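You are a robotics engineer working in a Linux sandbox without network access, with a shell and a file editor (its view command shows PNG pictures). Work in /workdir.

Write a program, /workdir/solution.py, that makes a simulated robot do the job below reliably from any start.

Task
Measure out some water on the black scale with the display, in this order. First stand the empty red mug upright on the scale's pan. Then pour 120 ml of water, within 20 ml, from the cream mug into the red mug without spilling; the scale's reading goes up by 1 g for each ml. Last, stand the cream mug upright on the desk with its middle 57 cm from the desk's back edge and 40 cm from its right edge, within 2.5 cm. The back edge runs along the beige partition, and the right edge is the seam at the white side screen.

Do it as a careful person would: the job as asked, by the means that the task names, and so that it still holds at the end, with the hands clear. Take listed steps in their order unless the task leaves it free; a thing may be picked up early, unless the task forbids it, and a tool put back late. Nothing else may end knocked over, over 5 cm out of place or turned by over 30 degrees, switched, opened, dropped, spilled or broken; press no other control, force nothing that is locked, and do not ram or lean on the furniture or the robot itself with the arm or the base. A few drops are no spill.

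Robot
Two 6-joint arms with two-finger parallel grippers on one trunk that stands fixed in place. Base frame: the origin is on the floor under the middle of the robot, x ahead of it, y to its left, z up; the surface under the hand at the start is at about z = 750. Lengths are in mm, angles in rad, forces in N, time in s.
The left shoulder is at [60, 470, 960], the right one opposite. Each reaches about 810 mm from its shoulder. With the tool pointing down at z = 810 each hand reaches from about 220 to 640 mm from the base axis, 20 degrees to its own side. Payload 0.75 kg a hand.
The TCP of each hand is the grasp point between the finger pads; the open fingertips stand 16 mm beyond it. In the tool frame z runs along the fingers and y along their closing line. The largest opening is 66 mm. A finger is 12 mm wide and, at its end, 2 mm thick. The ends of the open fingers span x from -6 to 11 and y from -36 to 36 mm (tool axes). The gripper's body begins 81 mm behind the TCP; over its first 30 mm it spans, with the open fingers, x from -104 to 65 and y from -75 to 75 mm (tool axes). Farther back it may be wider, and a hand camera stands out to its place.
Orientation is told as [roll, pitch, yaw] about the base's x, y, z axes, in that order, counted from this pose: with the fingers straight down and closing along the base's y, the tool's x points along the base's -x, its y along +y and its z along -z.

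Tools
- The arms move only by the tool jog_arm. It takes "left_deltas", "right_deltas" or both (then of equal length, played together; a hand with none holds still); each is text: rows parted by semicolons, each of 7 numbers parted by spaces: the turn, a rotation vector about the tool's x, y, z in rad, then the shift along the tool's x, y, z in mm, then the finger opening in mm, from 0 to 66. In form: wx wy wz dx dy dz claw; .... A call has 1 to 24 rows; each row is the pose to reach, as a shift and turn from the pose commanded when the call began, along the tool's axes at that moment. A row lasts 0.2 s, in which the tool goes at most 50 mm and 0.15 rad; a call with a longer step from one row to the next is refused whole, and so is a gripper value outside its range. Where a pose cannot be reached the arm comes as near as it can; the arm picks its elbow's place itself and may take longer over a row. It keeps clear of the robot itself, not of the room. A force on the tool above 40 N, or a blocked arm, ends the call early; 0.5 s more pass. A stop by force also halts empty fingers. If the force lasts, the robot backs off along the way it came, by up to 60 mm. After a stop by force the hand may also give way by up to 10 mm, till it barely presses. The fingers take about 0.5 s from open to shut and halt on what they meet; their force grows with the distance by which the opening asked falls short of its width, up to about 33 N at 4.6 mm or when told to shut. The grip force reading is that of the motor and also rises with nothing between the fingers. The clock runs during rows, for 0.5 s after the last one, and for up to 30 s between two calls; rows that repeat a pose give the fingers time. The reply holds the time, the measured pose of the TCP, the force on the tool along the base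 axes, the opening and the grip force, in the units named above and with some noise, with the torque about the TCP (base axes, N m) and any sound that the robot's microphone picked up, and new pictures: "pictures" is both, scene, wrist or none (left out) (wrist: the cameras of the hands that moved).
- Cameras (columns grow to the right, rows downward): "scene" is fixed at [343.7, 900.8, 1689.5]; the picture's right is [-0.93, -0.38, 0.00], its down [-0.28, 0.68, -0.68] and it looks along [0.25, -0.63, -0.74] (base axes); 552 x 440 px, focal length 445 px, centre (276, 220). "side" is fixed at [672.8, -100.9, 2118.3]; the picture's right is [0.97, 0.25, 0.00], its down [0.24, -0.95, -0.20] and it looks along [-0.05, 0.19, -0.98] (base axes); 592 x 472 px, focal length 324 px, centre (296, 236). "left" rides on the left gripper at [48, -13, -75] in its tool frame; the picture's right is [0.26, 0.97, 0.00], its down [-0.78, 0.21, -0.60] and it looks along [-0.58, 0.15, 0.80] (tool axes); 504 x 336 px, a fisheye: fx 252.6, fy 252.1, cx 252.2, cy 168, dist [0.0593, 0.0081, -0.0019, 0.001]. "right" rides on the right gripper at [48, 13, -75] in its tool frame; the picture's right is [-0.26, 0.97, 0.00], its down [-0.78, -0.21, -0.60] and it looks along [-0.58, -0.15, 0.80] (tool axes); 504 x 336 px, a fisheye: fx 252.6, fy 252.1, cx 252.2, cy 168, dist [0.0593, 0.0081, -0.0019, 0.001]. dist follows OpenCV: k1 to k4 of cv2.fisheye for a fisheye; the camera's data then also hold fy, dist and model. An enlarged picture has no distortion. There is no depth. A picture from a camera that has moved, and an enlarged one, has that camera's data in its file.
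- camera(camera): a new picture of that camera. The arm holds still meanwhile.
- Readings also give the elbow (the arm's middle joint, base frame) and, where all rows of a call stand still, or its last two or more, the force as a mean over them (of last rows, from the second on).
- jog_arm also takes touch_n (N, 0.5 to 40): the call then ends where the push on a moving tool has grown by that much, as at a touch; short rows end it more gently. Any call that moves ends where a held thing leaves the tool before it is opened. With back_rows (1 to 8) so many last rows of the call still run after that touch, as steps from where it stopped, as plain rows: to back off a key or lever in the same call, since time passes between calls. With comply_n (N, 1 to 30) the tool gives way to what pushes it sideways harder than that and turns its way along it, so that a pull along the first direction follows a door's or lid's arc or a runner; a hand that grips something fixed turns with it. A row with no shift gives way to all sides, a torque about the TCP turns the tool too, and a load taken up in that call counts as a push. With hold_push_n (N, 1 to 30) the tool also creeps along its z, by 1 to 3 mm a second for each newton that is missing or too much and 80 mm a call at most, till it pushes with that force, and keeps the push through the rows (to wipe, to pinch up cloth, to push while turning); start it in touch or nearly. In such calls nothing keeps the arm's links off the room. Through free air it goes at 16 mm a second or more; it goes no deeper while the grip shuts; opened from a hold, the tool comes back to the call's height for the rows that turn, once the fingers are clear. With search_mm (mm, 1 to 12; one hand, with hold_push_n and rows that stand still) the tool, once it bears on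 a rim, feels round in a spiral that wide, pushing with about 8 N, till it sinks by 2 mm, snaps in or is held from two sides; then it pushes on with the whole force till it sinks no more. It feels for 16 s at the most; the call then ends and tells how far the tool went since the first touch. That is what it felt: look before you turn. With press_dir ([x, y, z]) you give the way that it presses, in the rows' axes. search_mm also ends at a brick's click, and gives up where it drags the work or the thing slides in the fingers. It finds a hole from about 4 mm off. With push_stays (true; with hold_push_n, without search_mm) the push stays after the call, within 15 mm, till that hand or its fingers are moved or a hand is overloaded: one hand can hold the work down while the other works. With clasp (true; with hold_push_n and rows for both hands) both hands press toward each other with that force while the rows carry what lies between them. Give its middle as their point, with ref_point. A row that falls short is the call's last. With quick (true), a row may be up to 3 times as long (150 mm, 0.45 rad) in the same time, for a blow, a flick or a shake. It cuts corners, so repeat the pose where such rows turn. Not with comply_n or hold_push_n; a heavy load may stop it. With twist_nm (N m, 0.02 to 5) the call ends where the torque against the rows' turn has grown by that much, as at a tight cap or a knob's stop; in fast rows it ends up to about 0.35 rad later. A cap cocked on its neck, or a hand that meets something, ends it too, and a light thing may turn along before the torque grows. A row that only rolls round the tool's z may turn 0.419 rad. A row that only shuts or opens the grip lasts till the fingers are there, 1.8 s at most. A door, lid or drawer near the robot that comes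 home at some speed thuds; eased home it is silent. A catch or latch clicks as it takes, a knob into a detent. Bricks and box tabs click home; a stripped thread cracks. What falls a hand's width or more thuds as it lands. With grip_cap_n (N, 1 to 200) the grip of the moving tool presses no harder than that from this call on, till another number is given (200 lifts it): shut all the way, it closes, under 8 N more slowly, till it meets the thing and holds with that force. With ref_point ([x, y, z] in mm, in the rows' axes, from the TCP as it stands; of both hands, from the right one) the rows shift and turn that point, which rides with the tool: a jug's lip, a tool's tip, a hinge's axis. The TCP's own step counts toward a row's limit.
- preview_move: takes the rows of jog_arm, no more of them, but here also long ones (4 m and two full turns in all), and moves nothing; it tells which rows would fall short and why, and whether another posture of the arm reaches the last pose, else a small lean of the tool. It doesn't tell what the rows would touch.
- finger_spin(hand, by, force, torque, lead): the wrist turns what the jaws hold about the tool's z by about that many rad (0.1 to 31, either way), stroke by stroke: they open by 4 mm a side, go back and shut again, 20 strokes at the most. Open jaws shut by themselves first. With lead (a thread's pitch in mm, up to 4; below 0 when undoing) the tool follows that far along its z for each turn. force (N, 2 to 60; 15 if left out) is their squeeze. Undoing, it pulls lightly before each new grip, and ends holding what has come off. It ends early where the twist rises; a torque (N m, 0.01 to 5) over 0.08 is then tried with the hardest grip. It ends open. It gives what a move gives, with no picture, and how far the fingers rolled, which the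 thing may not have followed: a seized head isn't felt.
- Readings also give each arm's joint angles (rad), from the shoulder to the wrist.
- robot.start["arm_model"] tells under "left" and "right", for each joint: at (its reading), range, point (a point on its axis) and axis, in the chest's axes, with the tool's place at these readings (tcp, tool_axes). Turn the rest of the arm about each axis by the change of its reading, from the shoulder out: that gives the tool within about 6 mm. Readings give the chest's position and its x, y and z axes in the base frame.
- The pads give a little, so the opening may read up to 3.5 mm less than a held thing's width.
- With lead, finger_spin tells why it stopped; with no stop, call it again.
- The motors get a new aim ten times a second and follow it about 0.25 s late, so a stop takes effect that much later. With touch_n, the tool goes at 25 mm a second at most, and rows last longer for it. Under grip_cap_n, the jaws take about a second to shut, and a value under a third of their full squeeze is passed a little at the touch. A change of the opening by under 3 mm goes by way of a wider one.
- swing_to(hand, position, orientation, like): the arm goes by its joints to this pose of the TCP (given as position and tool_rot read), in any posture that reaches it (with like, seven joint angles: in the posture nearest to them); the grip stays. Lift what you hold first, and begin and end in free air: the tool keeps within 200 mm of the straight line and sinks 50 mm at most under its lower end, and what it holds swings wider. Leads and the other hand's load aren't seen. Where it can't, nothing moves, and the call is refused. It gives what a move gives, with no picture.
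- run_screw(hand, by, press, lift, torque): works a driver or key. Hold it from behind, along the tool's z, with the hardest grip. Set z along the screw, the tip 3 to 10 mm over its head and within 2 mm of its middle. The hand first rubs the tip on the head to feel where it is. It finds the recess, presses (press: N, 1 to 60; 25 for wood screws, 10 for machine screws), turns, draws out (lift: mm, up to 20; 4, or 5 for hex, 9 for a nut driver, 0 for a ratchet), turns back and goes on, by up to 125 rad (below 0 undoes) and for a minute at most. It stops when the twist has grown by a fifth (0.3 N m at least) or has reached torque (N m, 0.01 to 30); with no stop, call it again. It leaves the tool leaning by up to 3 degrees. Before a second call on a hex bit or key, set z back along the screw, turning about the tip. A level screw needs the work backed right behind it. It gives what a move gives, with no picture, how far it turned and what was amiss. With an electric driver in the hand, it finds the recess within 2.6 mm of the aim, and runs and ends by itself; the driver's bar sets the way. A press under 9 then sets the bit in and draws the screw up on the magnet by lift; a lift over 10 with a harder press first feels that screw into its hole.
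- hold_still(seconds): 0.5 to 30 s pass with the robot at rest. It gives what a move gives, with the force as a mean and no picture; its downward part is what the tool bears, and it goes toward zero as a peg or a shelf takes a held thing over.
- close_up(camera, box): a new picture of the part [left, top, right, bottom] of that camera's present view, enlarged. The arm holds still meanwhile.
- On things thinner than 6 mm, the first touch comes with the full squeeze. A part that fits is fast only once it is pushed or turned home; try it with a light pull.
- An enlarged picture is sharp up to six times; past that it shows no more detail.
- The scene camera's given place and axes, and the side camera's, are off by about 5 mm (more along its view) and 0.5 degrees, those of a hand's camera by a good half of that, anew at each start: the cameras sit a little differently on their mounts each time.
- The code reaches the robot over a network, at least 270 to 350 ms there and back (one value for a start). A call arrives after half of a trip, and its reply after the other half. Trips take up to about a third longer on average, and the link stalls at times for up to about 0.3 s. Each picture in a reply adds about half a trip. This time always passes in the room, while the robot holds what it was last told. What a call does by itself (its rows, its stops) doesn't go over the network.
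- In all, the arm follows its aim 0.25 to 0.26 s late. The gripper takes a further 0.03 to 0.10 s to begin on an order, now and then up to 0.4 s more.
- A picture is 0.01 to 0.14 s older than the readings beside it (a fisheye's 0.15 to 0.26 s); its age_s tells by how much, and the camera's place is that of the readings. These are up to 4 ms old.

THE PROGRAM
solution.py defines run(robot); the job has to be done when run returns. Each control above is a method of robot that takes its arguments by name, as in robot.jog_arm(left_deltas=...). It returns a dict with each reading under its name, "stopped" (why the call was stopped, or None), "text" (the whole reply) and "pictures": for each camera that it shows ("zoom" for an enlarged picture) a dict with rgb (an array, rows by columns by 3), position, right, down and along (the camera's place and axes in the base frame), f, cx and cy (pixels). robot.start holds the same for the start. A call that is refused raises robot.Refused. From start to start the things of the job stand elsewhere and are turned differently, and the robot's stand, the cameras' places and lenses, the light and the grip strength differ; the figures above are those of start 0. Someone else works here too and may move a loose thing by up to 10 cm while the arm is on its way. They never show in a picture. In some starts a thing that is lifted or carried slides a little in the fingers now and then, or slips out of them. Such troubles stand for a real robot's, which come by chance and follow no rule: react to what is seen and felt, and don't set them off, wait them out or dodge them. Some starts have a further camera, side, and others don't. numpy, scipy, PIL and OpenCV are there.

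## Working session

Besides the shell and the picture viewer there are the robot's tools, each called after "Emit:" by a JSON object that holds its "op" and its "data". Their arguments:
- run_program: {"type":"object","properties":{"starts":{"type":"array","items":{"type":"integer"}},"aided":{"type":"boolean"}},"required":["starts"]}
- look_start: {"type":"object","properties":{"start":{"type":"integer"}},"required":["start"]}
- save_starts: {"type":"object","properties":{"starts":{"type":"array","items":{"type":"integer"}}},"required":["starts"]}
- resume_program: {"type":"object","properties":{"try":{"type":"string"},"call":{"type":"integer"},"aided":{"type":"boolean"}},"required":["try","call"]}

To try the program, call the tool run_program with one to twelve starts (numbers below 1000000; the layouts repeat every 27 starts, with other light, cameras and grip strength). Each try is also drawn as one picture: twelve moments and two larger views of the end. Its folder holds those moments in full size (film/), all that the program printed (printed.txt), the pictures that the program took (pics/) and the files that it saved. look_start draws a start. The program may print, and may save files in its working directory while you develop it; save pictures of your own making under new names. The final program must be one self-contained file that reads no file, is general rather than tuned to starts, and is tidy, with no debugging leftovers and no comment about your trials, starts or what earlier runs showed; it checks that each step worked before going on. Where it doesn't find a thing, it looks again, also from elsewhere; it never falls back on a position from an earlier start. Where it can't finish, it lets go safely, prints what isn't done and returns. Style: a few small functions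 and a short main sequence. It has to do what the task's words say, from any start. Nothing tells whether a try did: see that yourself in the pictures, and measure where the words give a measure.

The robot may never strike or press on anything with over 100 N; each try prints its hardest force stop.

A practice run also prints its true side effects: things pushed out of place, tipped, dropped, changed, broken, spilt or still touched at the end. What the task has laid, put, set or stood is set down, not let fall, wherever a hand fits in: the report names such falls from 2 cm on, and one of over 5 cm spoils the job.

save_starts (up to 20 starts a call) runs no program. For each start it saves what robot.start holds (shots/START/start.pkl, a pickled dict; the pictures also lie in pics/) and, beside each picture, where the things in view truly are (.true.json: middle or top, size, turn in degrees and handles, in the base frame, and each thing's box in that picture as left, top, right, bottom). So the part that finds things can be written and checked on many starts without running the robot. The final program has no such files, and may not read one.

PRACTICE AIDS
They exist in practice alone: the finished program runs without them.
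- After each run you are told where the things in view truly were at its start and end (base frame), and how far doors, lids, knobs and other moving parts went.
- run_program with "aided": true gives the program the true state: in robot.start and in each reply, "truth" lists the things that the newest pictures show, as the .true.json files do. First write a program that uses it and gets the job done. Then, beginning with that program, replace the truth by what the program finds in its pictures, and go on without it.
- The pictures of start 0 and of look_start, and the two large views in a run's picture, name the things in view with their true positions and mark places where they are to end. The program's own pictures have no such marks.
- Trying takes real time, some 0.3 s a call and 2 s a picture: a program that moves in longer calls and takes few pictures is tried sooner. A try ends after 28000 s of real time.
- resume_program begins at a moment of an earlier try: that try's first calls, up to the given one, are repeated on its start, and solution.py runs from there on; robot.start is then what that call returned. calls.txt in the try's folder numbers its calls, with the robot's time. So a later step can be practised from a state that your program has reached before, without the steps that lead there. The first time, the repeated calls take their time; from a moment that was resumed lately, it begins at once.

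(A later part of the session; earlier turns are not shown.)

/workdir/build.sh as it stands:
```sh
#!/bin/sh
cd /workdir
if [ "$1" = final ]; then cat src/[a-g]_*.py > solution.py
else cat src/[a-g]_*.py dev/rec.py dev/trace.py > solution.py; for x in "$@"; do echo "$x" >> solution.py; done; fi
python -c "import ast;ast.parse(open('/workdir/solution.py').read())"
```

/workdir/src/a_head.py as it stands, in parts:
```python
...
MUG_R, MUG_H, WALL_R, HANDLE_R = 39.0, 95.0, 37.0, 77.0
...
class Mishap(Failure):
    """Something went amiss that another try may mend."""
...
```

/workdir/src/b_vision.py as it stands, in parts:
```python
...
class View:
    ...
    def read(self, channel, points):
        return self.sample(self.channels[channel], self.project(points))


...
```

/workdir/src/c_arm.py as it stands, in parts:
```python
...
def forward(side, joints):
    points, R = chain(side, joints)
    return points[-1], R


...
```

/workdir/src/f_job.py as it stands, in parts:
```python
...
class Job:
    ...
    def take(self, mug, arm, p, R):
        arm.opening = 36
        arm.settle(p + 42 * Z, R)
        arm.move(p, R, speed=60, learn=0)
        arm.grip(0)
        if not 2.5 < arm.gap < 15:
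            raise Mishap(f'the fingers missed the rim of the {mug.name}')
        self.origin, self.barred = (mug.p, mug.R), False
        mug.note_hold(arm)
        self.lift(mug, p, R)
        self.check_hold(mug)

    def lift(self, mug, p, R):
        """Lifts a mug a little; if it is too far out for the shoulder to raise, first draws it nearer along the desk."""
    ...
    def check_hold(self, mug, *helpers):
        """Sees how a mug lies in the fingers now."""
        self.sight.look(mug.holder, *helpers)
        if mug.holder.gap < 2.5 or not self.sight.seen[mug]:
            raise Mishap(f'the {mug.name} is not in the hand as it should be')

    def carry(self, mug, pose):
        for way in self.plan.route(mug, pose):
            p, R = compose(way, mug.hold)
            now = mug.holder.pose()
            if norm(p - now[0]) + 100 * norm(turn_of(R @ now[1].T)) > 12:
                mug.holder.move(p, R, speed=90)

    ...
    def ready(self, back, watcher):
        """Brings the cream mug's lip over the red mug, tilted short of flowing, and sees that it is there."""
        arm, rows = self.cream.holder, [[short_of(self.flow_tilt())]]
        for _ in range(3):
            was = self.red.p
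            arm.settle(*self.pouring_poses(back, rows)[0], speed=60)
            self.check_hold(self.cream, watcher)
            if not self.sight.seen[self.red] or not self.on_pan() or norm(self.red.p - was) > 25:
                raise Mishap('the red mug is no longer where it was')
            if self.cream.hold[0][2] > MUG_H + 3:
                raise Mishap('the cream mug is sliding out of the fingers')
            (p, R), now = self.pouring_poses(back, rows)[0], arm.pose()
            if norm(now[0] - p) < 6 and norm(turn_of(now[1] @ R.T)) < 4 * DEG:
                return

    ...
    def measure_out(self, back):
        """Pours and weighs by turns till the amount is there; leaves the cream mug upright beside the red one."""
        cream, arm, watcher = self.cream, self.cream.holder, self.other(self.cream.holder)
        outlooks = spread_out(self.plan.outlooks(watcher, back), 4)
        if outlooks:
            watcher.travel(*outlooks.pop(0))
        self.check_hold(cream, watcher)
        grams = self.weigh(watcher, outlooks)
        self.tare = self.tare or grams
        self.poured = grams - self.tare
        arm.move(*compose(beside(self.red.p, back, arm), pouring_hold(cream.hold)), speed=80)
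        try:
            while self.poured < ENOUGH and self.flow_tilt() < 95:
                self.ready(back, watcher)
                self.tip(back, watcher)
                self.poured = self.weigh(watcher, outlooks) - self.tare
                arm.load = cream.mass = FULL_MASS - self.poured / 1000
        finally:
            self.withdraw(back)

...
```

```bash
cd /workdir; cat src/e_plan.py; sed -n 230,399p src/b_vision.py; cat dev/trace.py
```

```text
# ---------------------------------------------------------------- planning

RELAY_COST = 9.0
Hold = collections.namedtuple('Hold', 'arm pose settled lean side')
ANGLES = np.arange(36) * 10 * DEG
SUMS = (np.arange(36)[:, None] + np.arange(36)) % 36
BITE, ABOVE, CARRY_Z = 22.0, 60.0, SCALE_Z + 19
HAND = np.concatenate([grid(np.linspace(*span, count), np.linspace(-half, half, count), [z]).reshape(-1, 3)
                       for z, span, half, count in ((16, (-6, 6), 21, 2), (-15, (-10, 12), 34, 2), (-48, (-15, 18), 47, 3),
                                                    (-81, (-104, 65), 75, 6), (-140, (-104, 75), 75, 6),
                                                    (-200, (-60, 60), 60, 4))])
SHELL = np.concatenate([MUG_R * heading(ANGLES[::2]) + height * Z for height in (0, 32, 64, MUG_H)]
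                       + [[(55, 0, 25), (72, 0, 45), (HANDLE_R, 0, 66), (62, 0, 88)]])


def pinch(lean, side, bite=BITE):
    """The pose of a tool that pinches a mug's rim on the mug's x, which is on the tool's left (side 1) or right."""
    return np.array([WALL_R, -side * (4 + 6 * np.tan(lean)), MUG_H - bite]), tool(-side * np.pi / 2, lean)


def hold_of(arm, lean, side):
    """A way to hold a mug, with the pose to which it settles once lifted: the curved wall wedges leaning fingers out."""
    return Hold(arm, pinch(lean, side), pinch(0.82 * lean, side, BITE - 16 * lean ** 2), lean, side)


def back_of(hold):
    """The azimuth of a held mug's back, which is opposite the lip that it pours over; that lip lies towards the wrist."""
    grip = azimuth(hold[0])
    return grip + 0.7 * np.arcsin(hold[1][:, 2] @ heading(grip + np.pi / 2))


def pouring_hold(hold):
    """The pose of the tool that holds a mug, in the mug's axes turned to have x towards its back."""
    return compose((np.zeros(3), spin(Z, -back_of(hold))), hold)


def tilted(red, back, degrees, reach=0, gap=14):
    """The pose of a mug that pours, its x towards this azimuth, with its lip so far beyond the red mug's middle."""
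    tilt = degrees * DEG
    R = spin(Z, back) @ spin(Y, -tilt)
    rise = gap + max(min((MUG_R + reach) / np.tan(tilt), MUG_H * np.cos(tilt)), 0)
    return red - reach * heading(back) + (MUG_H + rise) * Z - R @ [-MUG_R, 0, MUG_H], R


def beside(red, back, arm):
    """The upright pose from which the pouring mug begins to tilt; near enough to the shoulder to be raised there."""
    offset = (2 * MUG_R + 26) * heading(back)
    inwards = (SHOULDER[arm.side] - red - offset) * [1, 1, 0]
    drawn = offset + np.clip(norm(inwards) - 545, 0, 130) * unit(inwards)
    return red + max(norm(drawn), norm(offset)) * unit(drawn) + 70 * Z, spin(Z, back)


def crowding(gap):
    return np.inf if gap < 4 else max(2 - gap / 15, 0) ** 2


def apart_from_handle(angle, least):
    """The cost of a direction that lies this far from a handle's."""
    spare = np.abs(wrap(angle)) - least * DEG
    return np.where(spare < 0, np.inf, np.clip(1 - spare / 0.5, 0, 1))


def relative(costs):
    return costs - costs.min() if costs.min() < np.inf else np.zeros_like(costs)


class Planner:
    """Rates ways to handle a mug. Its tables run over holds and over the angle from the handle round to the grip."""

    def __init__(self, sight):
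        self.sight = sight
        self.holds = [hold_of(arm, lean, side) for arm in sight.arms.values()
                      for lean in DEG * np.array([0, 15, 30, 38, 45]) for side in (1, -1)]
        self.free_lip = np.array([apart_from_handle(ANGLES + back_of(hold.settled) + np.pi, 60) for hold in self.holds])

    def room(self, points, mug):
        """The least gap between points and the furniture or the standing mugs other than this one."""
        desk = (points - self.sight.desk.p) @ self.sight.desk.R
        gaps = [np.maximum(points[:, 0] - PLATFORM_X, points[:, 2] - PLATFORM_Z),
                np.max([np.abs(desk[:, 1]) - 25, -SCREEN_LENGTH - 10 - desk[:, 0], desk[:, 2] - SCREEN_H], axis=0)]
        for other in (self.sight.red, self.sight.cream):
            if other is not mug and not other.holder:
                x, y, z = ((points - other.p) @ other.R).T
                flat = np.minimum(np.hypot(x, y) - MUG_R, np.hypot(x - x.clip(0, HANDLE_R - 7), y) - 7)
                gaps.append(np.maximum(flat, z - MUG_H))
        return np.min(gaps)

    def cost(self, arm, hold, load, poses, ignored):
        """How awkward and how tight it is to hold a mug in these poses."""
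        tools = [compose(pose, hold) for pose in poses]
        total = np.inf if joint_path(arm.side, tools, 1.6) is None else 0
        for pose, (p, R) in zip(poses, tools):
            total += strain(arm.side, p, R, load, pose[0] + pose[1][:, 2] * MUG_H / 2)
            if total == np.inf:
                return total
            twist = wrap(azimuth(R[:, 1]) - np.pi / 2 - azimuth(p - SHOULDER[arm.side]))
            total += twist ** 4 / 3 + crowding(self.room(p + HAND @ R.T, ignored))
        return total / len(poses)

    def standing(self, mug, arm, hold, foot, lifting):
        """Costs of lifting a mug at this place or of lowering it there, by the azimuth of the hold's x."""
        load, rises = (0.8 * mug.mass, (0, ABOVE)) if lifting else (0.5 * mug.mass, (0, CARRY_Z - foot[2]))
        return np.array([self.cost(arm, hold, load, [(foot + rise * Z, spin(Z, angle)) for rise in rises], mug)
                         for angle in ANGLES])

    def handle_room(self, mug, foot):
        """Costs of a mug's standing at this place, by its handle's azimuth."""
        return np.array([crowding(self.room(foot + SHELL @ spin(Z, handle).T, mug)) for handle in ANGLES])

    def pouring(self, arm, hold, red):
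        """Costs of pouring into a mug at this place, by the azimuth of the cream mug's back."""
        def poses(back):
            tilts = [tilted(red, back, degrees) for degrees in (34, 50, 67, 85)]
            return [beside(red, back, arm), between(beside(red, back, arm), tilts[0], 0.5), *tilts]

        detour = 1 - np.cos(ANGLES - azimuth(self.sight.cream.p - red))
        return detour + [self.cost(arm, pouring_hold(hold), POURED_MASS, poses(back), self.sight.red) for back in ANGLES]

    def stands(self, mug, foot, lifting):
        """The table for a mug that is lifted at this place or lowered there, by its handle's azimuth as well."""
        table = np.array([self.standing(mug, hold.arm, hold.pose if lifting else hold.settled, foot, lifting)
                          + 6 * lifting * hold.lean ** 4 for hold in self.holds])
        behind = np.array([wrap(-hold.side * ANGLES) for hold in self.holds])
        spare = np.where(behind > 0, behind - 0.6 * np.array([[hold.lean] for hold in self.holds]), -behind) - 45 * DEG
        return table[:, SUMS] + np.where(spare < 0, np.inf, np.clip(1 - spare / 0.4, 0, 1))[:, :, None]

    def picking(self, mug):
        return self.stands(mug, mug.p, True)[:, :, round(azimuth(mug.R[:, 0]) / ANGLES[1]) % 36]

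    def putting(self, mug, foot, wish=0):
        return (self.stands(mug, foot, False) + self.handle_room(mug, foot) + wish).min(2)

    def serving(self, red):
        """Costs of pouring, by hold and by the azimuth of the back, with what it takes to set the mug aside afterwards."""
        aside = self.putting(self.sight.cream, self.sight.mark()).min(1).clip(0, RELAY_COST)
        return np.array([self.pouring(hold.arm, hold.settled, red) for hold in self.holds]) + aside[:, None]

    def free_spots(self, mug, views):
        """Places on plain, bare desk, well away from the scale and the mark."""
        desk, scale = self.sight.desk, self.sight.scale
        spots = desk.at(grid(np.arange(-660, -300, 30), np.arange(100, 800, 30), [0]).reshape(-1, 3))
        discs = spots[:, None] + np.concatenate([radius * heading(ANGLES[::2]) for radius in (12, 26, 40, 54)])
        bare = np.zeros(len(spots), bool)
        for view in views:
            light, yellow, red = (view.read(channel, discs) for channel in (LIGHT, YELLOW, RED))
            bare |= (light.min(1) > 0.55) & (np.ptp(light, axis=1) < 0.3) & (np.abs([yellow, red]).max((0, 2)) < 0.09)
        return spots[bare & ~scale.covers(discs).any(1) & (norm(spots - self.sight.mark()) > 70)]

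    def route(self, mug, end):
        """A low way for a held mug to this pose, as the mug's poses; round what is in the way, else over it."""
        def fares(way):
            poses = [between(a, b, share) for a, b in zip([start, *way], way) for share in np.linspace(0, 1, 8)]
            tools = [compose(pose, mug.hold) for pose in poses]
            gaps = [self.room(np.r_[p + SHELL @ R.T, q + HAND @ S.T], mug) for (p, R), (q, S) in zip(poses, tools)]
            reached = joint_path(mug.holder.side, tools, 2.0) is not None
            return min(*gaps, 18) - min(gaps[0], gaps[-1], 18) if reached else -np.inf

        mug.ride()
        start, across = (mug.p, mug.R), np.cross(Z, unit((end[0] - mug.p) * [1, 1, 0]))
        ways = []
        for height, swerve in itertools.product((CARRY_Z, SCALE_Z + MUG_H + 22), (0, 40, -40, 80, -80, 130, -130)):
            first, last = ((np.r_[p[:2], height], R) for p, R in (start, end))
            middle = between(first, last, 0.5)
            ways.append([first, *[(middle[0] + swerve * across, middle[1])] * (swerve != 0), last, end])
        return max(ways, key=lambda way: min(fares(way), -2))

    def outlooks(self, arm, back):
        """Poses from which the free hand sees the display and both mugs, clear of the pouring; the best first."""
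        sight, display, red = self.sight, self.sight.scale.at(DISPLAY_AT), self.sight.red.p
        poses = [beside(red, back, sight.cream.holder), *(tilted(red, back, degrees) for degrees in (40, 60, 85))]
        tools = [compose(pose, pouring_hold(sight.cream.hold)) for pose in poses]
        swept = [np.r_[p + SHELL @ R.T, q + HAND @ S.T] for (p, R), (q, S) in zip(poses, tools)]
        target, found = (display + sight.red.at(Z * MUG_H)) / 2, []
        for height in (950, 1030, 1110):
            for cost, (p, R) in arm.vantages(target, azimuth(target - SHOULDER[arm.side]), 200, height):
                hand = p + HAND @ R.T
                if cdist(hand, np.concatenate(swept)).min() > 90 and self.room(hand, None) > 60:
                    line = np.linspace(display, p + R @ [48, 0, -75], 30)
                    hidden = self.room(line, None) < 25 or cdist(line, swept[1]).min() < 35
                    found.append((cost + 6 * hidden, (p, R)))
        return sorted(found, key=lambda entry: entry[0])
        facing = azimuth(towards)[:, None]
        half = np.arccos(np.minimum(MUG_R / norm(towards[:, :2]), 0.99))[:, None]
        spots = [(a, 0) for a in (-0.7, -0.35, 0, 0.35, 0.7)] + [(a, h) for a in (-1, 1) for h in (0.2, 0.5, 0.8)]
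        spots += [(a, 1) for a in ((-0.6, -0.3, 0, 0.3, 0.6) if self.is_red else (-1.7, -1.35, 1.35, 1.7, 2))]
        angles, heights = np.array(spots).T
        outwards = heading(facing + half * angles)
        rim = feet[:, None] + MUG_R * outwards + heights[:, None] * MUG_H * Z
        across = outwards + np.outer((heights == 1) * 1.0 - (heights == 0), Z)
        if self.is_red:
            across[:, heights == 1] -= 2 * outwards[:, heights == 1]
        tint = self.tint(view).astype(np.float32)
        inside, outside = (view.sample(tint, view.project(rim + k * across)) for k in (-5, 5))
        scores = np.nan_to_num(inside - outside).mean(1)
        return [(foot, np.eye(3)) for foot in feet[peaks(scores, feet, 3, 30)]]

    def find_handle(self, views):
        """Turns the mug about its axis to where the pictures show its handle, or at least leave room for it."""
        angles = np.arange(72) * 5 * DEG
        bow = np.array([(50, 84), (58, 83), (66, 77), (71, 66), (70, 54), (64, 41), (55, 30), (48, 24)])
        points = self.at(heading(angles)[:, None] * bow[:, :1] + bow[:, 1:] * Z)
        body = self.at((heading(angles)[:, None] * (MUG_R + 2) + np.outer([0, MUG_H], Z)).reshape(-1, 3))
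        scores = np.zeros(len(angles))
        for view in views:
            telling = np.ones(view.channels[0].shape, np.uint8)
            hull = cv2.convexHull(np.clip(view.project(body), -5000, 5000).round().astype(np.int32))
            cv2.fillConvexPoly(telling, hull, 0)
            tint = self.tint(view)
            evidence = np.where(tint > 0, 1.5 * tint - 0.5, -0.5 * (view.channels[LIGHT] > 0.5)) * telling
            scores += np.nan_to_num(view.sample(evidence.astype(np.float32), view.project(points))).mean(1)
        scores = gaussian_filter1d(scores, 1, mode='wrap')
        self.place(self.p, self.R @ turn(Z * angles[np.argmax(scores)]), self.spread)
        return scores.max() - scores[np.abs(wrap(angles - angles[np.argmax(scores)])) > 50 * DEG].max()


def rectangle(half, margin, count):
    """Points on a rectangle's sides, short of its corners, with their tangents and outward directions."""
    spread = np.linspace(-1, 1, count)[:, None]
    sides = [(sign * half[i] * out + spread * (half[1 - i] - margin) * along, along, sign * out)
             for i, (out, along) in enumerate(((X, Y), (Y, X))) for sign in (-1, 1)]
    return [np.concatenate([np.broadcast_to(side[k], (count, 3)) for side in sides]) for k in range(3)]


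GLYPHS = """
....+++.... ....+++.... ...++++.... ...++++.... ......+++.. ..+++++++.. ....+++.... .+++++++++. ...++++.... ...++++....
..+#####+.. ...+###+... ..+#####+.. .++#####+.. .....+###+. .########+. ..++####+.. +#########. .++#####+.. ..+#####+..
.+###+###+. .+#####+... .+#######+. .+#######+. ....+####+. .###++++++. ..#######+. +#########. .+##++###+. .+###+###+.
.+##...##+. .+#++##+... .##+...###. +##+..+##+. ....+####.. .##+....... .+##+..##+. ......+##+. +##+...###. +##+..+##+.
.##+...+##. .++.+##+... .+++...+##. .++....##+. ...+#++##.. .##+....... .##+....... ......+##.. +##+...###. +##+...+##.
+##+...+##. ....+##+... .......###. ......+##+. ..+##++##.. .##+++++... +##+.++.... .....+##+.. .##+..+##+. +##+...+##+
+##+...+##+ ....+##+... ......+##+. ....++##+.. ..+#+.+##.. .########.. +##++###+.. .....+#+... .+###+##+.. +##+...+##+
+##+...+##+ ....+##+... .....+##+.. ...+###+... .+#+..+##.. +###++###+. +####+###+. ....+##+... ..+#####+.. .###+++###+
+##+...+##+ ....+##+... ...++##+... ....++###+. +##+..+##.. .+++...###. +##+...+##. ....+#+.... .+##+.+##+. .+########+
.##+...+##. ....+##+... ..+###+.... .......###. +##++++##++ .......+##+ +##+...+##+ ...+##+.... +##+...+##. ...+++++##+
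.##+...+##. ....+##+... ..###+..... .++....+##. +########## .......+##+ .##+...+##+ ...+##..... +##+...+##+ .......+##.
.+##...##+. ....+##+... .+##+...... +##+...+##. ++++++###++ +##+...+##. .+##...+##. ...##+..... +##+...+##+ .+#+..+##+.
.+###+###+. .++++##+++. +####+++++. .###+++##+. ......+##.. .###+++##+. .+##+++##+. ...##+..... .###+++##+. .+##++###+.
..+#####+.. .#########+ +#########+ .+######+.. ......+##.. .+######+.. ..+#####+.. ..+##+..... .+######+.. ..######+..
....+++.... .+++++++++. .+++++++++. ...+++++... .......++.. ...+++++... ....++++... ...+++..... ...+++++... ...++++....
""".split()


def glyph(digit, blur):
    """How a digit of the display looks, at two pixels a millimetre."""
    light = np.float32([[-'.+#'.index(spot) for spot in line] for line in GLYPHS[digit::10]])
    return cv2.GaussianBlur(cv2.resize(np.pad(light, 2), None, fx=2, fy=2), (0, 0), blur)[4:-4, 4:-4]


class Scale(Body):
    """Its place is the middle of its top; its x runs from the display towards the pan."""
    name = 'scale'

    def __init__(self):
        super().__init__(Z * SCALE_Z, np.eye(3), LYING)

    def curves(self, eye):
        points, tangents, outwards = rectangle(SCALE_HALF, 22, 16)
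        points = points - 3.0 * Z * (np.sum((eye - self.at(points)) @ self.R * outwards, -1) > 0)[:, None]
        pane, pane_tangents, _ = rectangle(DISPLAY_HALF, 3, 8)
        return [(self.at(points), tangents @ self.R.T, self.p, LIGHT, STEP, -0.12),
                (self.at(pane + DISPLAY_AT), pane_tangents @ self.R.T, self.at(DISPLAY_AT), LIGHT, STEP, 0.15)]

    def candidates(self, view, places):
        """The few places and turns at which a dark slab with a pale green display best explains the picture."""
        light, _, red = view.channels
        green = (np.clip(-red / 0.08, 0, 1) * np.clip((light - 0.5) / 0.2, 0, 1)).astype(np.float32)
        around = 10 * heading(np.arange(6) * 60 * DEG)
        scores = np.nan_to_num(view.sample(green, view.project(places[:, None] + around))).mean(1)
        displays = places[peaks(scores, places, 40, 12)]
        turns = turn(np.arange(72)[:, None] * 5 * DEG * Z)
        rim, _, outwards = rectangle(SCALE_HALF, 22, 5)
        pane, _, pane_outwards = rectangle(DISPLAY_HALF, 5, 3)
        pale = np.r_[rim + 8 * outwards - DISPLAY_AT, pane - 4 * pane_outwards]
        dark = np.r_[rim - 6 * outwards - DISPLAY_AT, pane + 5 * pane_outwards]
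        pale, dark = (view.read(LIGHT, displays[:, None, None] + spots @ turns.transpose(0, 2, 1)) for spots in (pale, dark))
        scores = np.nan_to_num(np.clip(pale - dark, -0.4, 0.4)).mean(-1)
        best = peaks(scores.max(1), displays, 3, 30)
        return [(displays[i] - turns[scores[i].argmax()] @ DISPLAY_AT, turns[scores[i].argmax()]) for i in best]

    def display(self, view):
        """The three digits that a picture shows, and how well the worst of them matches."""
        face = view.read(LIGHT, self.at(DISPLAY_AT + grid(np.arange(13.5, -9, -0.5), np.arange(29, -12, -0.5), [0])[:, :, 0]))
        face = np.nan_to_num(face)
        scores = np.array([[[cv2.matchTemplate(face[:, left:left + 36], glyph(digit, blur), cv2.TM_CCOEFF_NORMED)
                             for digit in range(10)] for left in (0, 22, 44)] for blur in (0.5, 1.5, 2.5)])
        scores = maximum_filter(scores, (1, 1, 1, 3, 3)).transpose(0, 3, 4, 1, 2).reshape(-1, 3, 10)
        best = scores[np.argmax(scores.max(2).sum(1))]
        return int(best.argmax(1) @ [100, 10, 1]), best.max(1).min()

    def covers(self, points):
        return np.all(np.abs((points - self.p) @ self.R)[..., :2] < SCALE_HALF, axis=-1)


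class Desk(Body):
    """Its place is its back right corner; its x runs towards the back and its y to the left."""
    name = 'desk'

    def __init__(self):
        super().__init__(Z * DESK_Z, np.eye(3), EXACT)

    def curves(self, eye):
        back = [np.outer(np.linspace(y, y + 180, 10), Y) for y in range(100, 900, 200)]
        seam = np.outer(np.linspace(-SCREEN_LENGTH - 15, -SCREEN_LENGTH - 215, 30), X)
        return [(self.at(seam), self.R[:, 0], self.at(seam + 20 * Y), LIGHT, RIDGE, -0.02)] + [
            (self.at(part), self.R[:, 1], self.at(part - 20 * X), YELLOW, STEP, -0.06) for part in back]

    @staticmethod
    def colours(view, points):
        """How beige, and how plainly pale, a picture is at these points."""
        beige = np.clip(np.minimum(view.read(RED, points) / 0.06, view.read(YELLOW, points) / 0.1), 0, 1)
        return np.nan_to_num(beige), (beige < 0.4) & (view.read(LIGHT, points) > 0.45)

    def find_back(self, views, scale):
        """Puts the back edge where grey turns to beige along a line; gives how clearly it does."""
        turns = turn((azimuth(scale.R[:, 0]) + np.arange(-40, 41) * DEG)[:, None] * Z)
        spots = grid(np.arange(150, 900, 4), np.arange(-450, 451, 30), [DESK_Z - SCALE_Z])[:, :, 0]
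        points = scale.p + np.einsum('aij,bcj->abci', turns, spots)
        scores = 0
        for view in views:
            beige, pale = self.colours(view, points)
            scores = scores + (beige[:, 6:] * beige[:, 4:-2] * pale[:, :-6] * pale[:, 1:-5]).sum(-1)
        angle, step = np.unravel_index(np.argmax(gaussian_filter1d(scores, 1)), scores.shape)
        self.place(points[angle, step + 3, 15], turns[angle], EXACT)
        return scores.max()

    def find_screen(self, views):
        """Slides the corner along the back edge to where the screen cuts off the partition; gives how clearly."""
        offsets = np.arange(-1200, -100, 5)
        points = self.at(grid([0], offsets, np.arange(30, 131, 10))[0])
        scores = 0
        for view in views:
            beige, pale = (uniform_filter1d(part * 1.0, 8, axis=0) for part in self.colours(view, points))
            from_left, from_right = ((np.roll(beige, -k, 0) * np.roll(pale, k, 0)).mean(1) for k in (4, -4))
            scores = scores + np.where((view.mount.p - self.p) @ self.R[:, 1] > offsets, from_left, from_right)
        best = np.argmax(scores[8:-8]) + 8
        self.place(self.at(offsets[best] * Y), self.R, EXACT)
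        return scores[best]

    def find_seam(self, views):
        """Slides the corner onto the thin dark line before the screen; gives how far that stands out."""
        offsets = np.arange(-90, 90, 1.0)
        points = self.at(grid(np.arange(-SCREEN_LENGTH - 215, -SCREEN_LENGTH - 15, 5), offsets, [0])[:, :, 0])
        offsets, scores = offsets[6:-6], 0
        for view in views:
            light = view.read(LIGHT, points)
            sides = np.minimum(light[:, :-12], light[:, 12:])
            dark = np.clip(np.nan_to_num(sides - light[:, 6:-6]) * (sides > 0.5) / 0.05, 0, 1)
            scores = scores + gaussian_filter1d(dark.sum(0), 2)
        best = np.argmax(scores)
        self.place(self.at(offsets[best] * Y), self.R, EXACT)
        return scores[best] / (2 + scores[np.abs(offsets - offsets[best]) > 20].max())


# ---- development only: trace
import time as _time, traceback as _tb
_OUT = open('trace.txt', 'w'); _J = {}
def T(*a):
    if 'robot' not in _J: return
    r = _J['robot']; print(f'[{len(r.log) - 1:3d} t={r.t:5.0f}]', *a, file=_OUT, flush=True)
def _truth():
    out = {}
    for n, kw, r in _J['robot'].log[-4:]:
        if isinstance(r, dict):
            for t in (r.get('truth') or []): out[(t['name'], tuple(t.get('centre', t.get('top', ()))))] = t
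    return list(out.values())
def _wrap(cls, name, after=None, before=None):
    f = getattr(cls, name)
    def g(self, *a, **k):
        if before: before(self, *a, **k)
        r = f(self, *a, **k)
        if after: after(self, r, *a, **k)
        return r
    setattr(cls, name, g)
def _hd(h): return f'r{norm(h[0][:2]):.0f} bite{MUG_H - h[0][2]:.0f} lean{np.arcsin(h[1][:, 2] @ heading(azimuth(h[0]) + np.pi / 2)) / DEG:.0f} roll{np.arcsin(h[1][:, 2] @ heading(azimuth(h[0]))) / DEG:.0f}' if h else ''
def _after_look(s, views, *a, **k):
    th = _truth(); out = 'look ' + ''.join(v.camera[0:2] + ' ' for v in views)
    for t in s.things:
        out += f"| {t.name} {''.join(v.camera[:2] for v in s.seen[t])} "
        if t.name == 'scale':
            c = [x for x in th if x['name'] == 'post scale pan']
            if c: out += f"{(t.at(PAN_AT) - c[-1]['top']).round().astype(int)}"
        else:
            mid = t.at([19, 0, 47.5]); c = [x for x in th if x['name'] == 'mug']
            if c:
                x = min(c, key=lambda x: norm(mid - x['centre']))
                out += f"{(mid - x['centre']).round().astype(int)} h{wrap(azimuth(t.R[:, 0]) - x['yaw'] * DEG) / DEG:.0f}"
                if t.holder or x['tilt']: out += f" tilt {np.arccos(min(t.R[2, 2], 1)) / DEG:.1f}/{x['tilt']} hold {_hd(t.hold)} gap {t.holder.gap if t.holder else ''}"
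    T(out + ''.join(f' | play {x.side[0]} {x.play / DEG}' for x in a))
_wrap(Sight, 'look', _after_look)
_wrap(Scale, 'display', lambda s, r, v: T('display', v.camera, r))
for _n in ('find_back', 'find_screen', 'find_seam'): _wrap(Desk, _n, lambda s, r, *a, n=_n: T(n, round(float(r), 1), s.at([-570, 400, 0])))
_wrap(Job, 'take', before=lambda s, m, a, p, R: T('TAKE', m.name.split()[0], a.side, p, 'lean', round(np.arccos(-R[2, 2]) / DEG), 'facing', round(azimuth(R[:, 1]) / DEG - 90), 'grip-handle', round(wrap(azimuth(p - m.p) - azimuth(m.R[:, 0])) / DEG)))
_wrap(Job, 'set_down', before=lambda s, m, f, R: T('SET', m.name, f, 'handle', round(azimuth(R[:, 0]) / DEG)))
_wrap(Job, 'relay', lambda s, r, m, l, d: T('relay', r, d))
_wrap(Job, 'weigh', lambda s, r, *a: T('WEIGH', r))
_wrap(Planner, 'route', lambda s, r, *a: T('route', [p.round().astype(int).tolist() for p, R in r]))
_wrap(Arm, 'settle', lambda s, r, p, R, **k: T('settle', s.side, p, s.pose()[0] - p, turn_of(s.pose()[1] @ R.T) / DEG, 'elbow', round(s.joints[2], 2), 'M', round(moments(s.side, s.joints, s.load)[1], 2)))
_burst = burst
def burst(flow, top):
    T('BURST', round(flow, 1), round(top, 1)); return _burst(flow, top)
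_init = Job.__init__
def _i(self, robot): _J['job'] = self; _init(self, robot)
Job.__init__ = _i
_mi = Failure.__init__
def _m(self, *a): T('!!!', type(self).__name__, *a); _mi(self, *a)
Failure.__init__ = _m
_run = run
def run(robot):
    robot = _J['robot'] = Recorder(robot, DROP_SIDE)
    try: _run(robot)
    except Exception:
        T(_tb.format_exc()); print(_tb.format_exc()[-600:])
    finally:
        j = _J['job']; T('END poured', j.poured, 'mark', j.sight.mark())
        robot.save()
DROP_SIDE = False
_wrap(Job, 'tip', lambda s, r, *a: T('reached', round(s.reached, 1)))
_wrap(Job, 'lift', lambda s, r, m, p, R: T('lifted', m.holder.pose()[0] - p, 'M', round(moments(m.holder.side, m.holder.joints, m.mass)[1], 2)))
```

```bash
cd /workdir; sed -n 1,229p src/b_vision.py; cat dev/sum.py dev/holds.py
```

```text
# ---------------------------------------------------------------- fitting models to pictures

LIGHT, YELLOW, RED = range(3)
STEP, RIDGE = 1, 2


class Body:
    """A pose that pictures may correct; spread tells how far off it may be (three shifts, three turns)."""

    def __init__(self, p, R, spread):
        self.place(p, R, spread)

    def place(self, p, R, spread):
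        self.p, self.R = np.array(p, float), np.array(R)
        self.guess, self.spread = (self.p, self.R), np.array(spread, float)

    def drift(self):
        return np.r_[self.p - self.guess[0], turn_of(self.R @ self.guess[1].T)]

    def at(self, local):
        return self.p + np.asarray(local) @ self.R.T


class View:
    """A picture as light, yellowness and redness. Its mount is the camera's true place and its turn from its data."""

    def __init__(self, picture, white, mount):
        self.picture, self.mount = picture, mount
        r, g, b = cv2.split(picture['rgb'].astype(np.float32) / np.float32(white))
        self.channels = [cv2.GaussianBlur(c, (0, 0), 0.7) for c in ((r + g + b) / 3, g - b, r - g)]

    def project(self, points):
        pic = self.picture
        q = (points - self.mount.p) @ self.mount.R @ np.array([pic['right'], pic['down'], pic['along']]).T
        if pic.get('model') == 'fisheye':
            off = np.hypot(q[..., 0], q[..., 1]) + 1e-9
            angle = np.minimum(np.arctan2(off, q[..., 2]), 1.5)
            scale = angle * np.polyval([*pic['dist'][::-1], 1], angle ** 2) / off
        else:
            scale = 1 / np.maximum(q[..., 2], 1e-3)
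        return q[..., :2] * scale[..., None] * [pic['f'], pic.get('fy', pic['f'])] + [pic['cx'], pic['cy']]

    def sample(self, image, pixels):
        """Values of an image at these pixels; nan outside it."""
        flat = np.clip(pixels, -9, 9999).reshape(-1, pixels.shape[-2], 2).astype(np.float32)
        parts = [cv2.remap(image, flat[i:i + 30000], None, cv2.INTER_LINEAR, borderValue=np.nan)
                 for i in range(0, len(flat), 30000)]
        return np.concatenate(parts).reshape(pixels.shape[:-1])

    def read(self, channel, points):
        return self.sample(self.channels[channel], self.project(points))


def white_of(picture):
    """The colour of the plain bright surfaces in a whole picture."""
    pixels = picture['rgb'].reshape(-1, 3)[::7].astype(float)
    return np.median(pixels[pixels.min(1) >= np.percentile(pixels.min(1), 70)], axis=0)


def find_edge(view, points, tangents, inner, channel, kind, least, reach):
    """Looks across a model curve for its step or ridge; gives the curve's normals, the hits and which are good."""
    pixels = view.project(points)
    along = unit(view.project(points + tangents) - pixels)
    normals = along[:, ::-1] * [1, -1]
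    normals *= np.sign(np.sum(normals * (pixels - view.project(inner)), -1, keepdims=True))
    per_mm = view.picture['f'] / norm(points - view.mount.p).mean()
    reach = max(reach * per_mm, 2.5)
    width = max(1.0, reach / 12, (0.4 if kind == STEP else 1.0) * per_mm)
    count = int(2 * reach / width) + 8
    offsets = np.arange(-count, count + 1) * width / 2
    profile = view.sample(view.channels[abs(channel)], pixels[:, None] + offsets[:, None] * normals[:, None])
    response = -gaussian_filter1d(profile, 2, order=kind, truncate=3) * (5 if kind == STEP else 12) * np.sign(least)
    response = np.nan_to_num(response)
    favoured = np.minimum(response, 6 * abs(least)) + 0.1 * response
    best = np.argmax((favoured * np.exp(-(offsets / reach) ** 2))[:, 7:-7], axis=1) + 7
    rows = np.arange(len(points))
    for _ in range(3):
        best = np.clip(best + np.sign(response[rows, best + 1] - response[rows, best - 1]).astype(int)
                       * (np.maximum(response[rows, best + 1], response[rows, best - 1]) > response[rows, best]),
                       1, 2 * count - 1)
    before, peak, after = (response[rows, best + k] for k in (-1, 0, 1))
    shift = offsets[best] + np.clip((before - after) / (before + after - 2 * peak - 1e-9), -1, 1) * width / 4
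    good = (peak > abs(least)) & (before > 0) & (after > 0)
    return normals, pixels + shift[:, None] * normals, good, per_mm


def adjust(pairs, bodies, covariance, reaches=(14, 10, 7, 5, 3.5, 2.5, 2.5)):
    """Moves the bodies, things or camera mounts, till the outline of each pair's thing lies on its view's edges.

    Gives the share of each outline that found its edge, and the bodies' covariance after the fit.
    """
    slot = {body: slice(6 * i, 6 * i + 6) for i, body in enumerate(bodies)}
    stiffness = np.linalg.inv(covariance)
    for reach in reaches:
        rows, misses, noises, owners = [], [], [], []
        totals = np.zeros(len(pairs))
        for i, (thing, view) in enumerate(pairs):
            for points, tangents, inner, *look in thing.curves(view.mount.p):
                normals, hits, good, per_mm = find_edge(view, points, tangents, inner, *look, reach)
                totals[i] += len(points)
                points, normals, hits = points[good], normals[good], hits[good]
                pixels = view.project(points)
                slope = np.stack([np.sum((view.project(points + e) - pixels) * normals, -1) for e in (X, Y, Z)], -1)
                row = np.zeros((len(points), len(stiffness)))
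                for body, sign in ((thing, 1), (view.mount, -1)):
                    if body in slot:
                        row[:, slot[body]] = sign * np.c_[slope, np.cross(points - body.p, slope)]
                rows.append(row / per_mm)
                misses.append(np.sum((hits - pixels) * normals, -1) / per_mm)
                noises.append(np.full(len(points), 0.6 + 0.5 / per_mm))
                owners.append(np.full(len(points), i))
        rows, misses, noises, owners = map(np.concatenate, (rows, misses, noises, owners))
        pull = stiffness @ np.concatenate([body.drift() for body in bodies])
        change = np.zeros(len(stiffness))
        for slack in (1.0, 0.6, 0.4, 0.25, 0.25):
            rest = misses - rows @ change
            weights = 1 / (1 + (rest / (slack * reach + noises / 2)) ** 2) ** 2 / (2.5 * noises) ** 2
            information = (rows.T * weights) @ rows + stiffness
            change = np.linalg.solve(information, (rows.T * weights) @ misses - pull)
        for body in bodies:
            body.p, body.R = body.p + change[slot[body]][:3], turn(change[slot[body]][3:]) @ body.R
    close = np.abs(misses - rows @ change) < noises
    return np.bincount(owners[close], minlength=len(pairs)) / totals, np.linalg.inv(information)


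def fitted(thing, p, R, view):
    """A copy of a thing, fitted to one picture from this pose on, with the share of its outline that was found."""
    trial = copy.copy(thing)
    trial.place(p, R, thing.spread)
    trial.share = adjust([(trial, view)], [trial], np.diag(trial.spread ** 2))[0][0]
    return trial


def aim(view, things, widest):
    """Turns a camera, whose data may be far off, to where the things' outlines show the most contrast."""
    turns = turn(grid(*[np.linspace(-widest, widest, 15)] * 3).reshape(-1, 3))
    eye, scores = view.mount.p, 0
    for thing in things:
        for points, tangents, inner, channel, kind, least in thing.curves(eye):
            if kind == STEP:
                rays = unit(points - eye)[::2]
                across = unit(np.cross(points - eye, tangents))[::2]
                across *= 0.115 * widest * np.sign(np.sum(across * (points - inner)[::2], -1, keepdims=True))
                inside, outside = (view.read(channel, eye + 300 * (rays + k * across) @ turns) for k in (-1, 1))
                scores = scores + np.nan_to_num(np.clip((inside - outside) / (2 * least), -1, 1)).sum(1)
    scores = scores - 6 * norm(turn_of(turns)) / widest
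    view.mount.R = turns[np.argmax(scores)] @ view.mount.R


def peaks(scores, places, count, apart):
    """Indices of the best scores, no two of them at nearby places."""
    scores, found = scores.copy(), []
    for _ in range(count):
        found.append(int(np.argmax(scores)))
        scores[norm(places - places[found[-1]]) < apart] = -np.inf
    return found


# ---------------------------------------------------------------- the things

STANDING = [80, 80, 0.3, 0.002, 0.002, 0.002]
LYING = [80, 80, 0.3, 0.002, 0.002, 0.5]
HELD = [8, 8, 8, 0.12, 0.12, 0.12]
EXACT = [0.3, 0.3, 0.3, 0.0003, 0.0003, 0.0003]


class Mug(Body):
    """Its place is the middle of its foot; its z runs up its axis and its x towards the handle."""

    def __init__(self, name, mass):
        super().__init__(Z * DESK_Z, np.eye(3), STANDING)
        self.name, self.is_red, self.mass, self.holder, self.hold = name, 'red' in name, mass, None, None

    def note_hold(self, arm):
        """Notes the pose of the tool that holds it, in its own axes."""
        p, R = arm.pose()
        self.holder, self.hold = arm, ((p - self.p) @ self.R, self.R.T @ R)

    def stand(self, foot, R):
        self.holder = None
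        self.place(foot, R, STANDING)

    def ride(self):
        p, R = self.holder.pose()
        self.place(p - R @ self.hold[1].T @ self.hold[0], R @ self.hold[1].T, HELD)

    def tint(self, view):
        """How much each pixel looks like this mug's glaze, from 0 to 1."""
        light, yellow, red = view.channels
        if self.is_red:
            return np.clip((red - 0.08) / 0.15, 0, 1) * (yellow < 0.3 * red + 0.05)
        return np.clip((yellow - 0.04) / 0.08, 0, 1) * (red < 0.6 * yellow + 0.03) * (light > 0.45)

    def curves(self, eye):
        local = (eye - self.p) @ self.R
        facing, half = azimuth(local), np.arccos(min(MUG_R / norm(local[:2]), 0.99))
        near = facing + np.linspace(-half, half, 22)[1:-1]
        far = facing + np.linspace(half, 2 * np.pi - half, 26)[1:-1]
        glaze = (RED, STEP, 0.08) if self.is_red else (YELLOW, STEP, 0.04)
        middle, top = self.at(Z * MUG_H / 2), self.at(Z * MUG_H)

        def arc(angles, radius, height):
            return self.at(radius * heading(angles) + height * Z), heading(angles + np.pi / 2) @ self.R.T

        sides = MUG_R * heading(facing + np.array([[half], [-half]])) + np.linspace(10, MUG_H - 6, 12)[:, None] * Z
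        found = [(self.at(sides.reshape(-1, 3)), self.R[:, 2], middle, *glaze),
                 (*arc(near if local[2] > 0 else far, MUG_R - 1, 1.0), middle, *glaze)]
        if self.holder and norm(local) < 200 and local[2] < MUG_H + 35:
            found[1] = (*arc(near, WALL_R - 0.7, MUG_H), middle, LIGHT, STEP, 0.08)
        if local[2] < MUG_H + 0.02 * norm(local):
            return found + [(*arc(near, MUG_R - 0.5, MUG_H - 0.5), middle, *glaze)]
        if self.is_red:
            return found + [(*arc(near, WALL_R, MUG_H), top, RED, STEP, -0.08),
                            (*arc(far, WALL_R - 0.8, MUG_H - 0.5), top, LIGHT, RIDGE, 0.04)]
        return found + [(*arc(np.r_[near, far], WALL_R, MUG_H - 0.5), top, LIGHT, RIDGE, 0.03),
                        (*arc(far[::2], MUG_R - 0.5, MUG_H - 0.5), middle, *glaze)]

    def slips(self):
        """The poses that the mug would have if it had swung or slid in the fingers."""
        pinch, axis = self.at(self.hold[0]), self.R @ self.hold[1][:, 1]
        swings = turn(np.outer([0, -9, 9, -18, 18], axis) * DEG)
        return [(pinch + R @ (self.p - slide * self.R[:, 2] - pinch), R @ self.R) for R in swings for slide in (0, 12)][1:]

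    def candidates(self, view, feet):
        """The few of these places at which an upright mug best explains the picture's colours."""
        if self.holder:
            return self.slips()
        towards = view.mount.p - feet
import sys,glob,re,pickle; sys.path.insert(0,'/workdir/dev')
from replay import *
for d in sorted(sum((glob.glob(f'/workdir/runs/{a}_start*') for a in sys.argv[1:]),[]),key=lambda d:(d[:17],int(d.split('start')[1]))):
    s=int(d.split('start')[1]); out=[]
    for l in open(d+'/trace.txt'):
        t=l[14:].strip()
        if t.startswith('TAKE'): w=t.split(); out.append(f"{w[1][0].upper()}{w[2][0]}{w[w.index('lean')+1]}")
        elif t.startswith('BURST'): out.append('B'+t.split()[2])
        elif t.startswith('reached'): out[-1]+='/'+t.split()[1]
        elif t.startswith('WEIGH'): out.append(t.split()[1])
        elif t.startswith('!!!') or 'Error' in l: out.append(l[:5]+t[:90])
        elif t.startswith('find_seam'): out.append('seam'+t.split()[1])
        elif t.startswith('route') and ', 885]' in t: out.append('HIGH')
        elif t.startswith('END'): out.append(l[5:13])
    log=pickle.load(open(d+'/log.pkl','rb')); T=truth_of(things(s%27)); goal=T['desk'][0]+spin(Z,T['desk'][1])@[-570,400,0]
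    ms=[t for n,k,r in log if isinstance(r,dict) for t in (r.get('truth') or []) if t['name']=='mug' and t['centre'][2]<805][-1:]
    for m in ms:
        c=np.array(m['centre']); e=(c-9.5*heading(m['yaw']*DEG)-goal)[:2]; out.append(f"goal {e.round()} (bbox {norm((c-goal)[:2]):.0f}, axis {norm((c-19*heading(m['yaw']*DEG)-goal)[:2]):.0f})")
    print(d.split('/')[-1],*out)
import sys,glob,re
for d in sorted(sum((glob.glob(f'/workdir/runs/{a}_start*') for a in sys.argv[1:]),[])):
    out=''
    for l in open(d+'/trace.txt'):
        t=l[14:].strip(); w=t.split()
        if t.startswith('TAKE'): out+=f"\n  {w[1][0].upper()}{w[2][0]} lean {w[w.index('lean')+1]} γ{w[-1]}:"
        elif t.startswith('lifted'): out+=' '+t[7:]
        elif t.startswith('BURST'): out+=' B'
        elif t.startswith('look'):
            m=re.search(r'tilt ([\d.]+)/(\d+) hold r(\d+) bite(-?\d+) lean(-?\d+) roll(-?\d+) gap (\d[\d.]*)',t)
            if m: out+=f" {m[4]}/{abs(int(m[5]))}/{m[7]}"
    print(d.split('/')[-1],out)
```

```bash
cd /workdir; cp -r src old/src7; python - <<'E'
import re
p='src/f_job.py'; s=open(p).read()
s=s.replace('''        self.lift(mug, p, R)
        self.check_hold(mug)
''','''        self.lift(mug, p, R)
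        self.check_bite(mug)
''')
s=s.replace('''    def carry(self, mug, pose):''','''    def check_bite(self, mug, *helpers):
        """Sees, besides, that the fingers still reach well over its rim."""
        self.check_hold(mug, *helpers)
        arm = mug.holder
        if (forward(arm.side, arm.joints + arm.offsets)[0] - mug.p) @ mug.R[:, 2] > MUG_H + 3:
            raise Mishap(f'the {mug.name} is sliding out of the fingers')

    def carry(self, mug, pose):''')
s=s.replace('''            self.check_hold(self.cream, watcher)
            if not self.sight.seen[self.red]''','''            self.check_bite(self.cream, watcher)
            if not self.sight.seen[self.red]''')
s=s.replace('''            if self.cream.hold[0][2] > MUG_H + 3:
                raise Mishap('the cream mug is sliding out of the fingers')
''','')
s=s.replace('''        self.check_hold(cream, watcher)
        grams =''','''        self.check_bite(cream, watcher)
        grams =''')
open(p,'w').write(s)
p='dev/trace.py'; s=open(p).read()
s=s.replace('''gap {t.holder.gap if t.holder else ''}"''','''gap {t.holder.gap if t.holder else ''}" + (f" raw {MUG_H - (forward(t.holder.side, t.holder.joints + t.holder.offsets)[0] - t.p) @ t.R[:, 2]:.0f}" if t.holder else '')''')
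open(p,'w').write(s)
p='dev/holds.py'; s=open(p).read()
s=s.replace('''gap (\\d[\\d.]*)',t)''','''gap (\\d[\\d.]*)(?: raw (-?\\d+))?',t)''').replace('''f" {m[4]}/{abs''','''f" {m[4]}({m[8]})/{abs''')
open(p,'w').write(s)
E
diff old/src7/f_job.py src/f_job.py; ./build.sh
```

```text
138c138
<         self.check_hold(mug)
---
>         self.check_bite(mug)
155a156,162
>     def check_bite(self, mug, *helpers):
>         """Sees, besides, that the fingers still reach well over its rim."""
>         self.check_hold(mug, *helpers)
>         arm = mug.holder
>         if (forward(arm.side, arm.joints + arm.offsets)[0] - mug.p) @ mug.R[:, 2] > MUG_H + 3:
>             raise Mishap(f'the {mug.name} is sliding out of the fingers')
> 
306c313
<             self.check_hold(self.cream, watcher)
---
>             self.check_bite(self.cream, watcher)
309,310d315
<             if self.cream.hold[0][2] > MUG_H + 3:
<                 raise Mishap('the cream mug is sliding out of the fingers')
339c344
<         self.check_hold(cream, watcher)
---
>         self.check_bite(cream, watcher)
```

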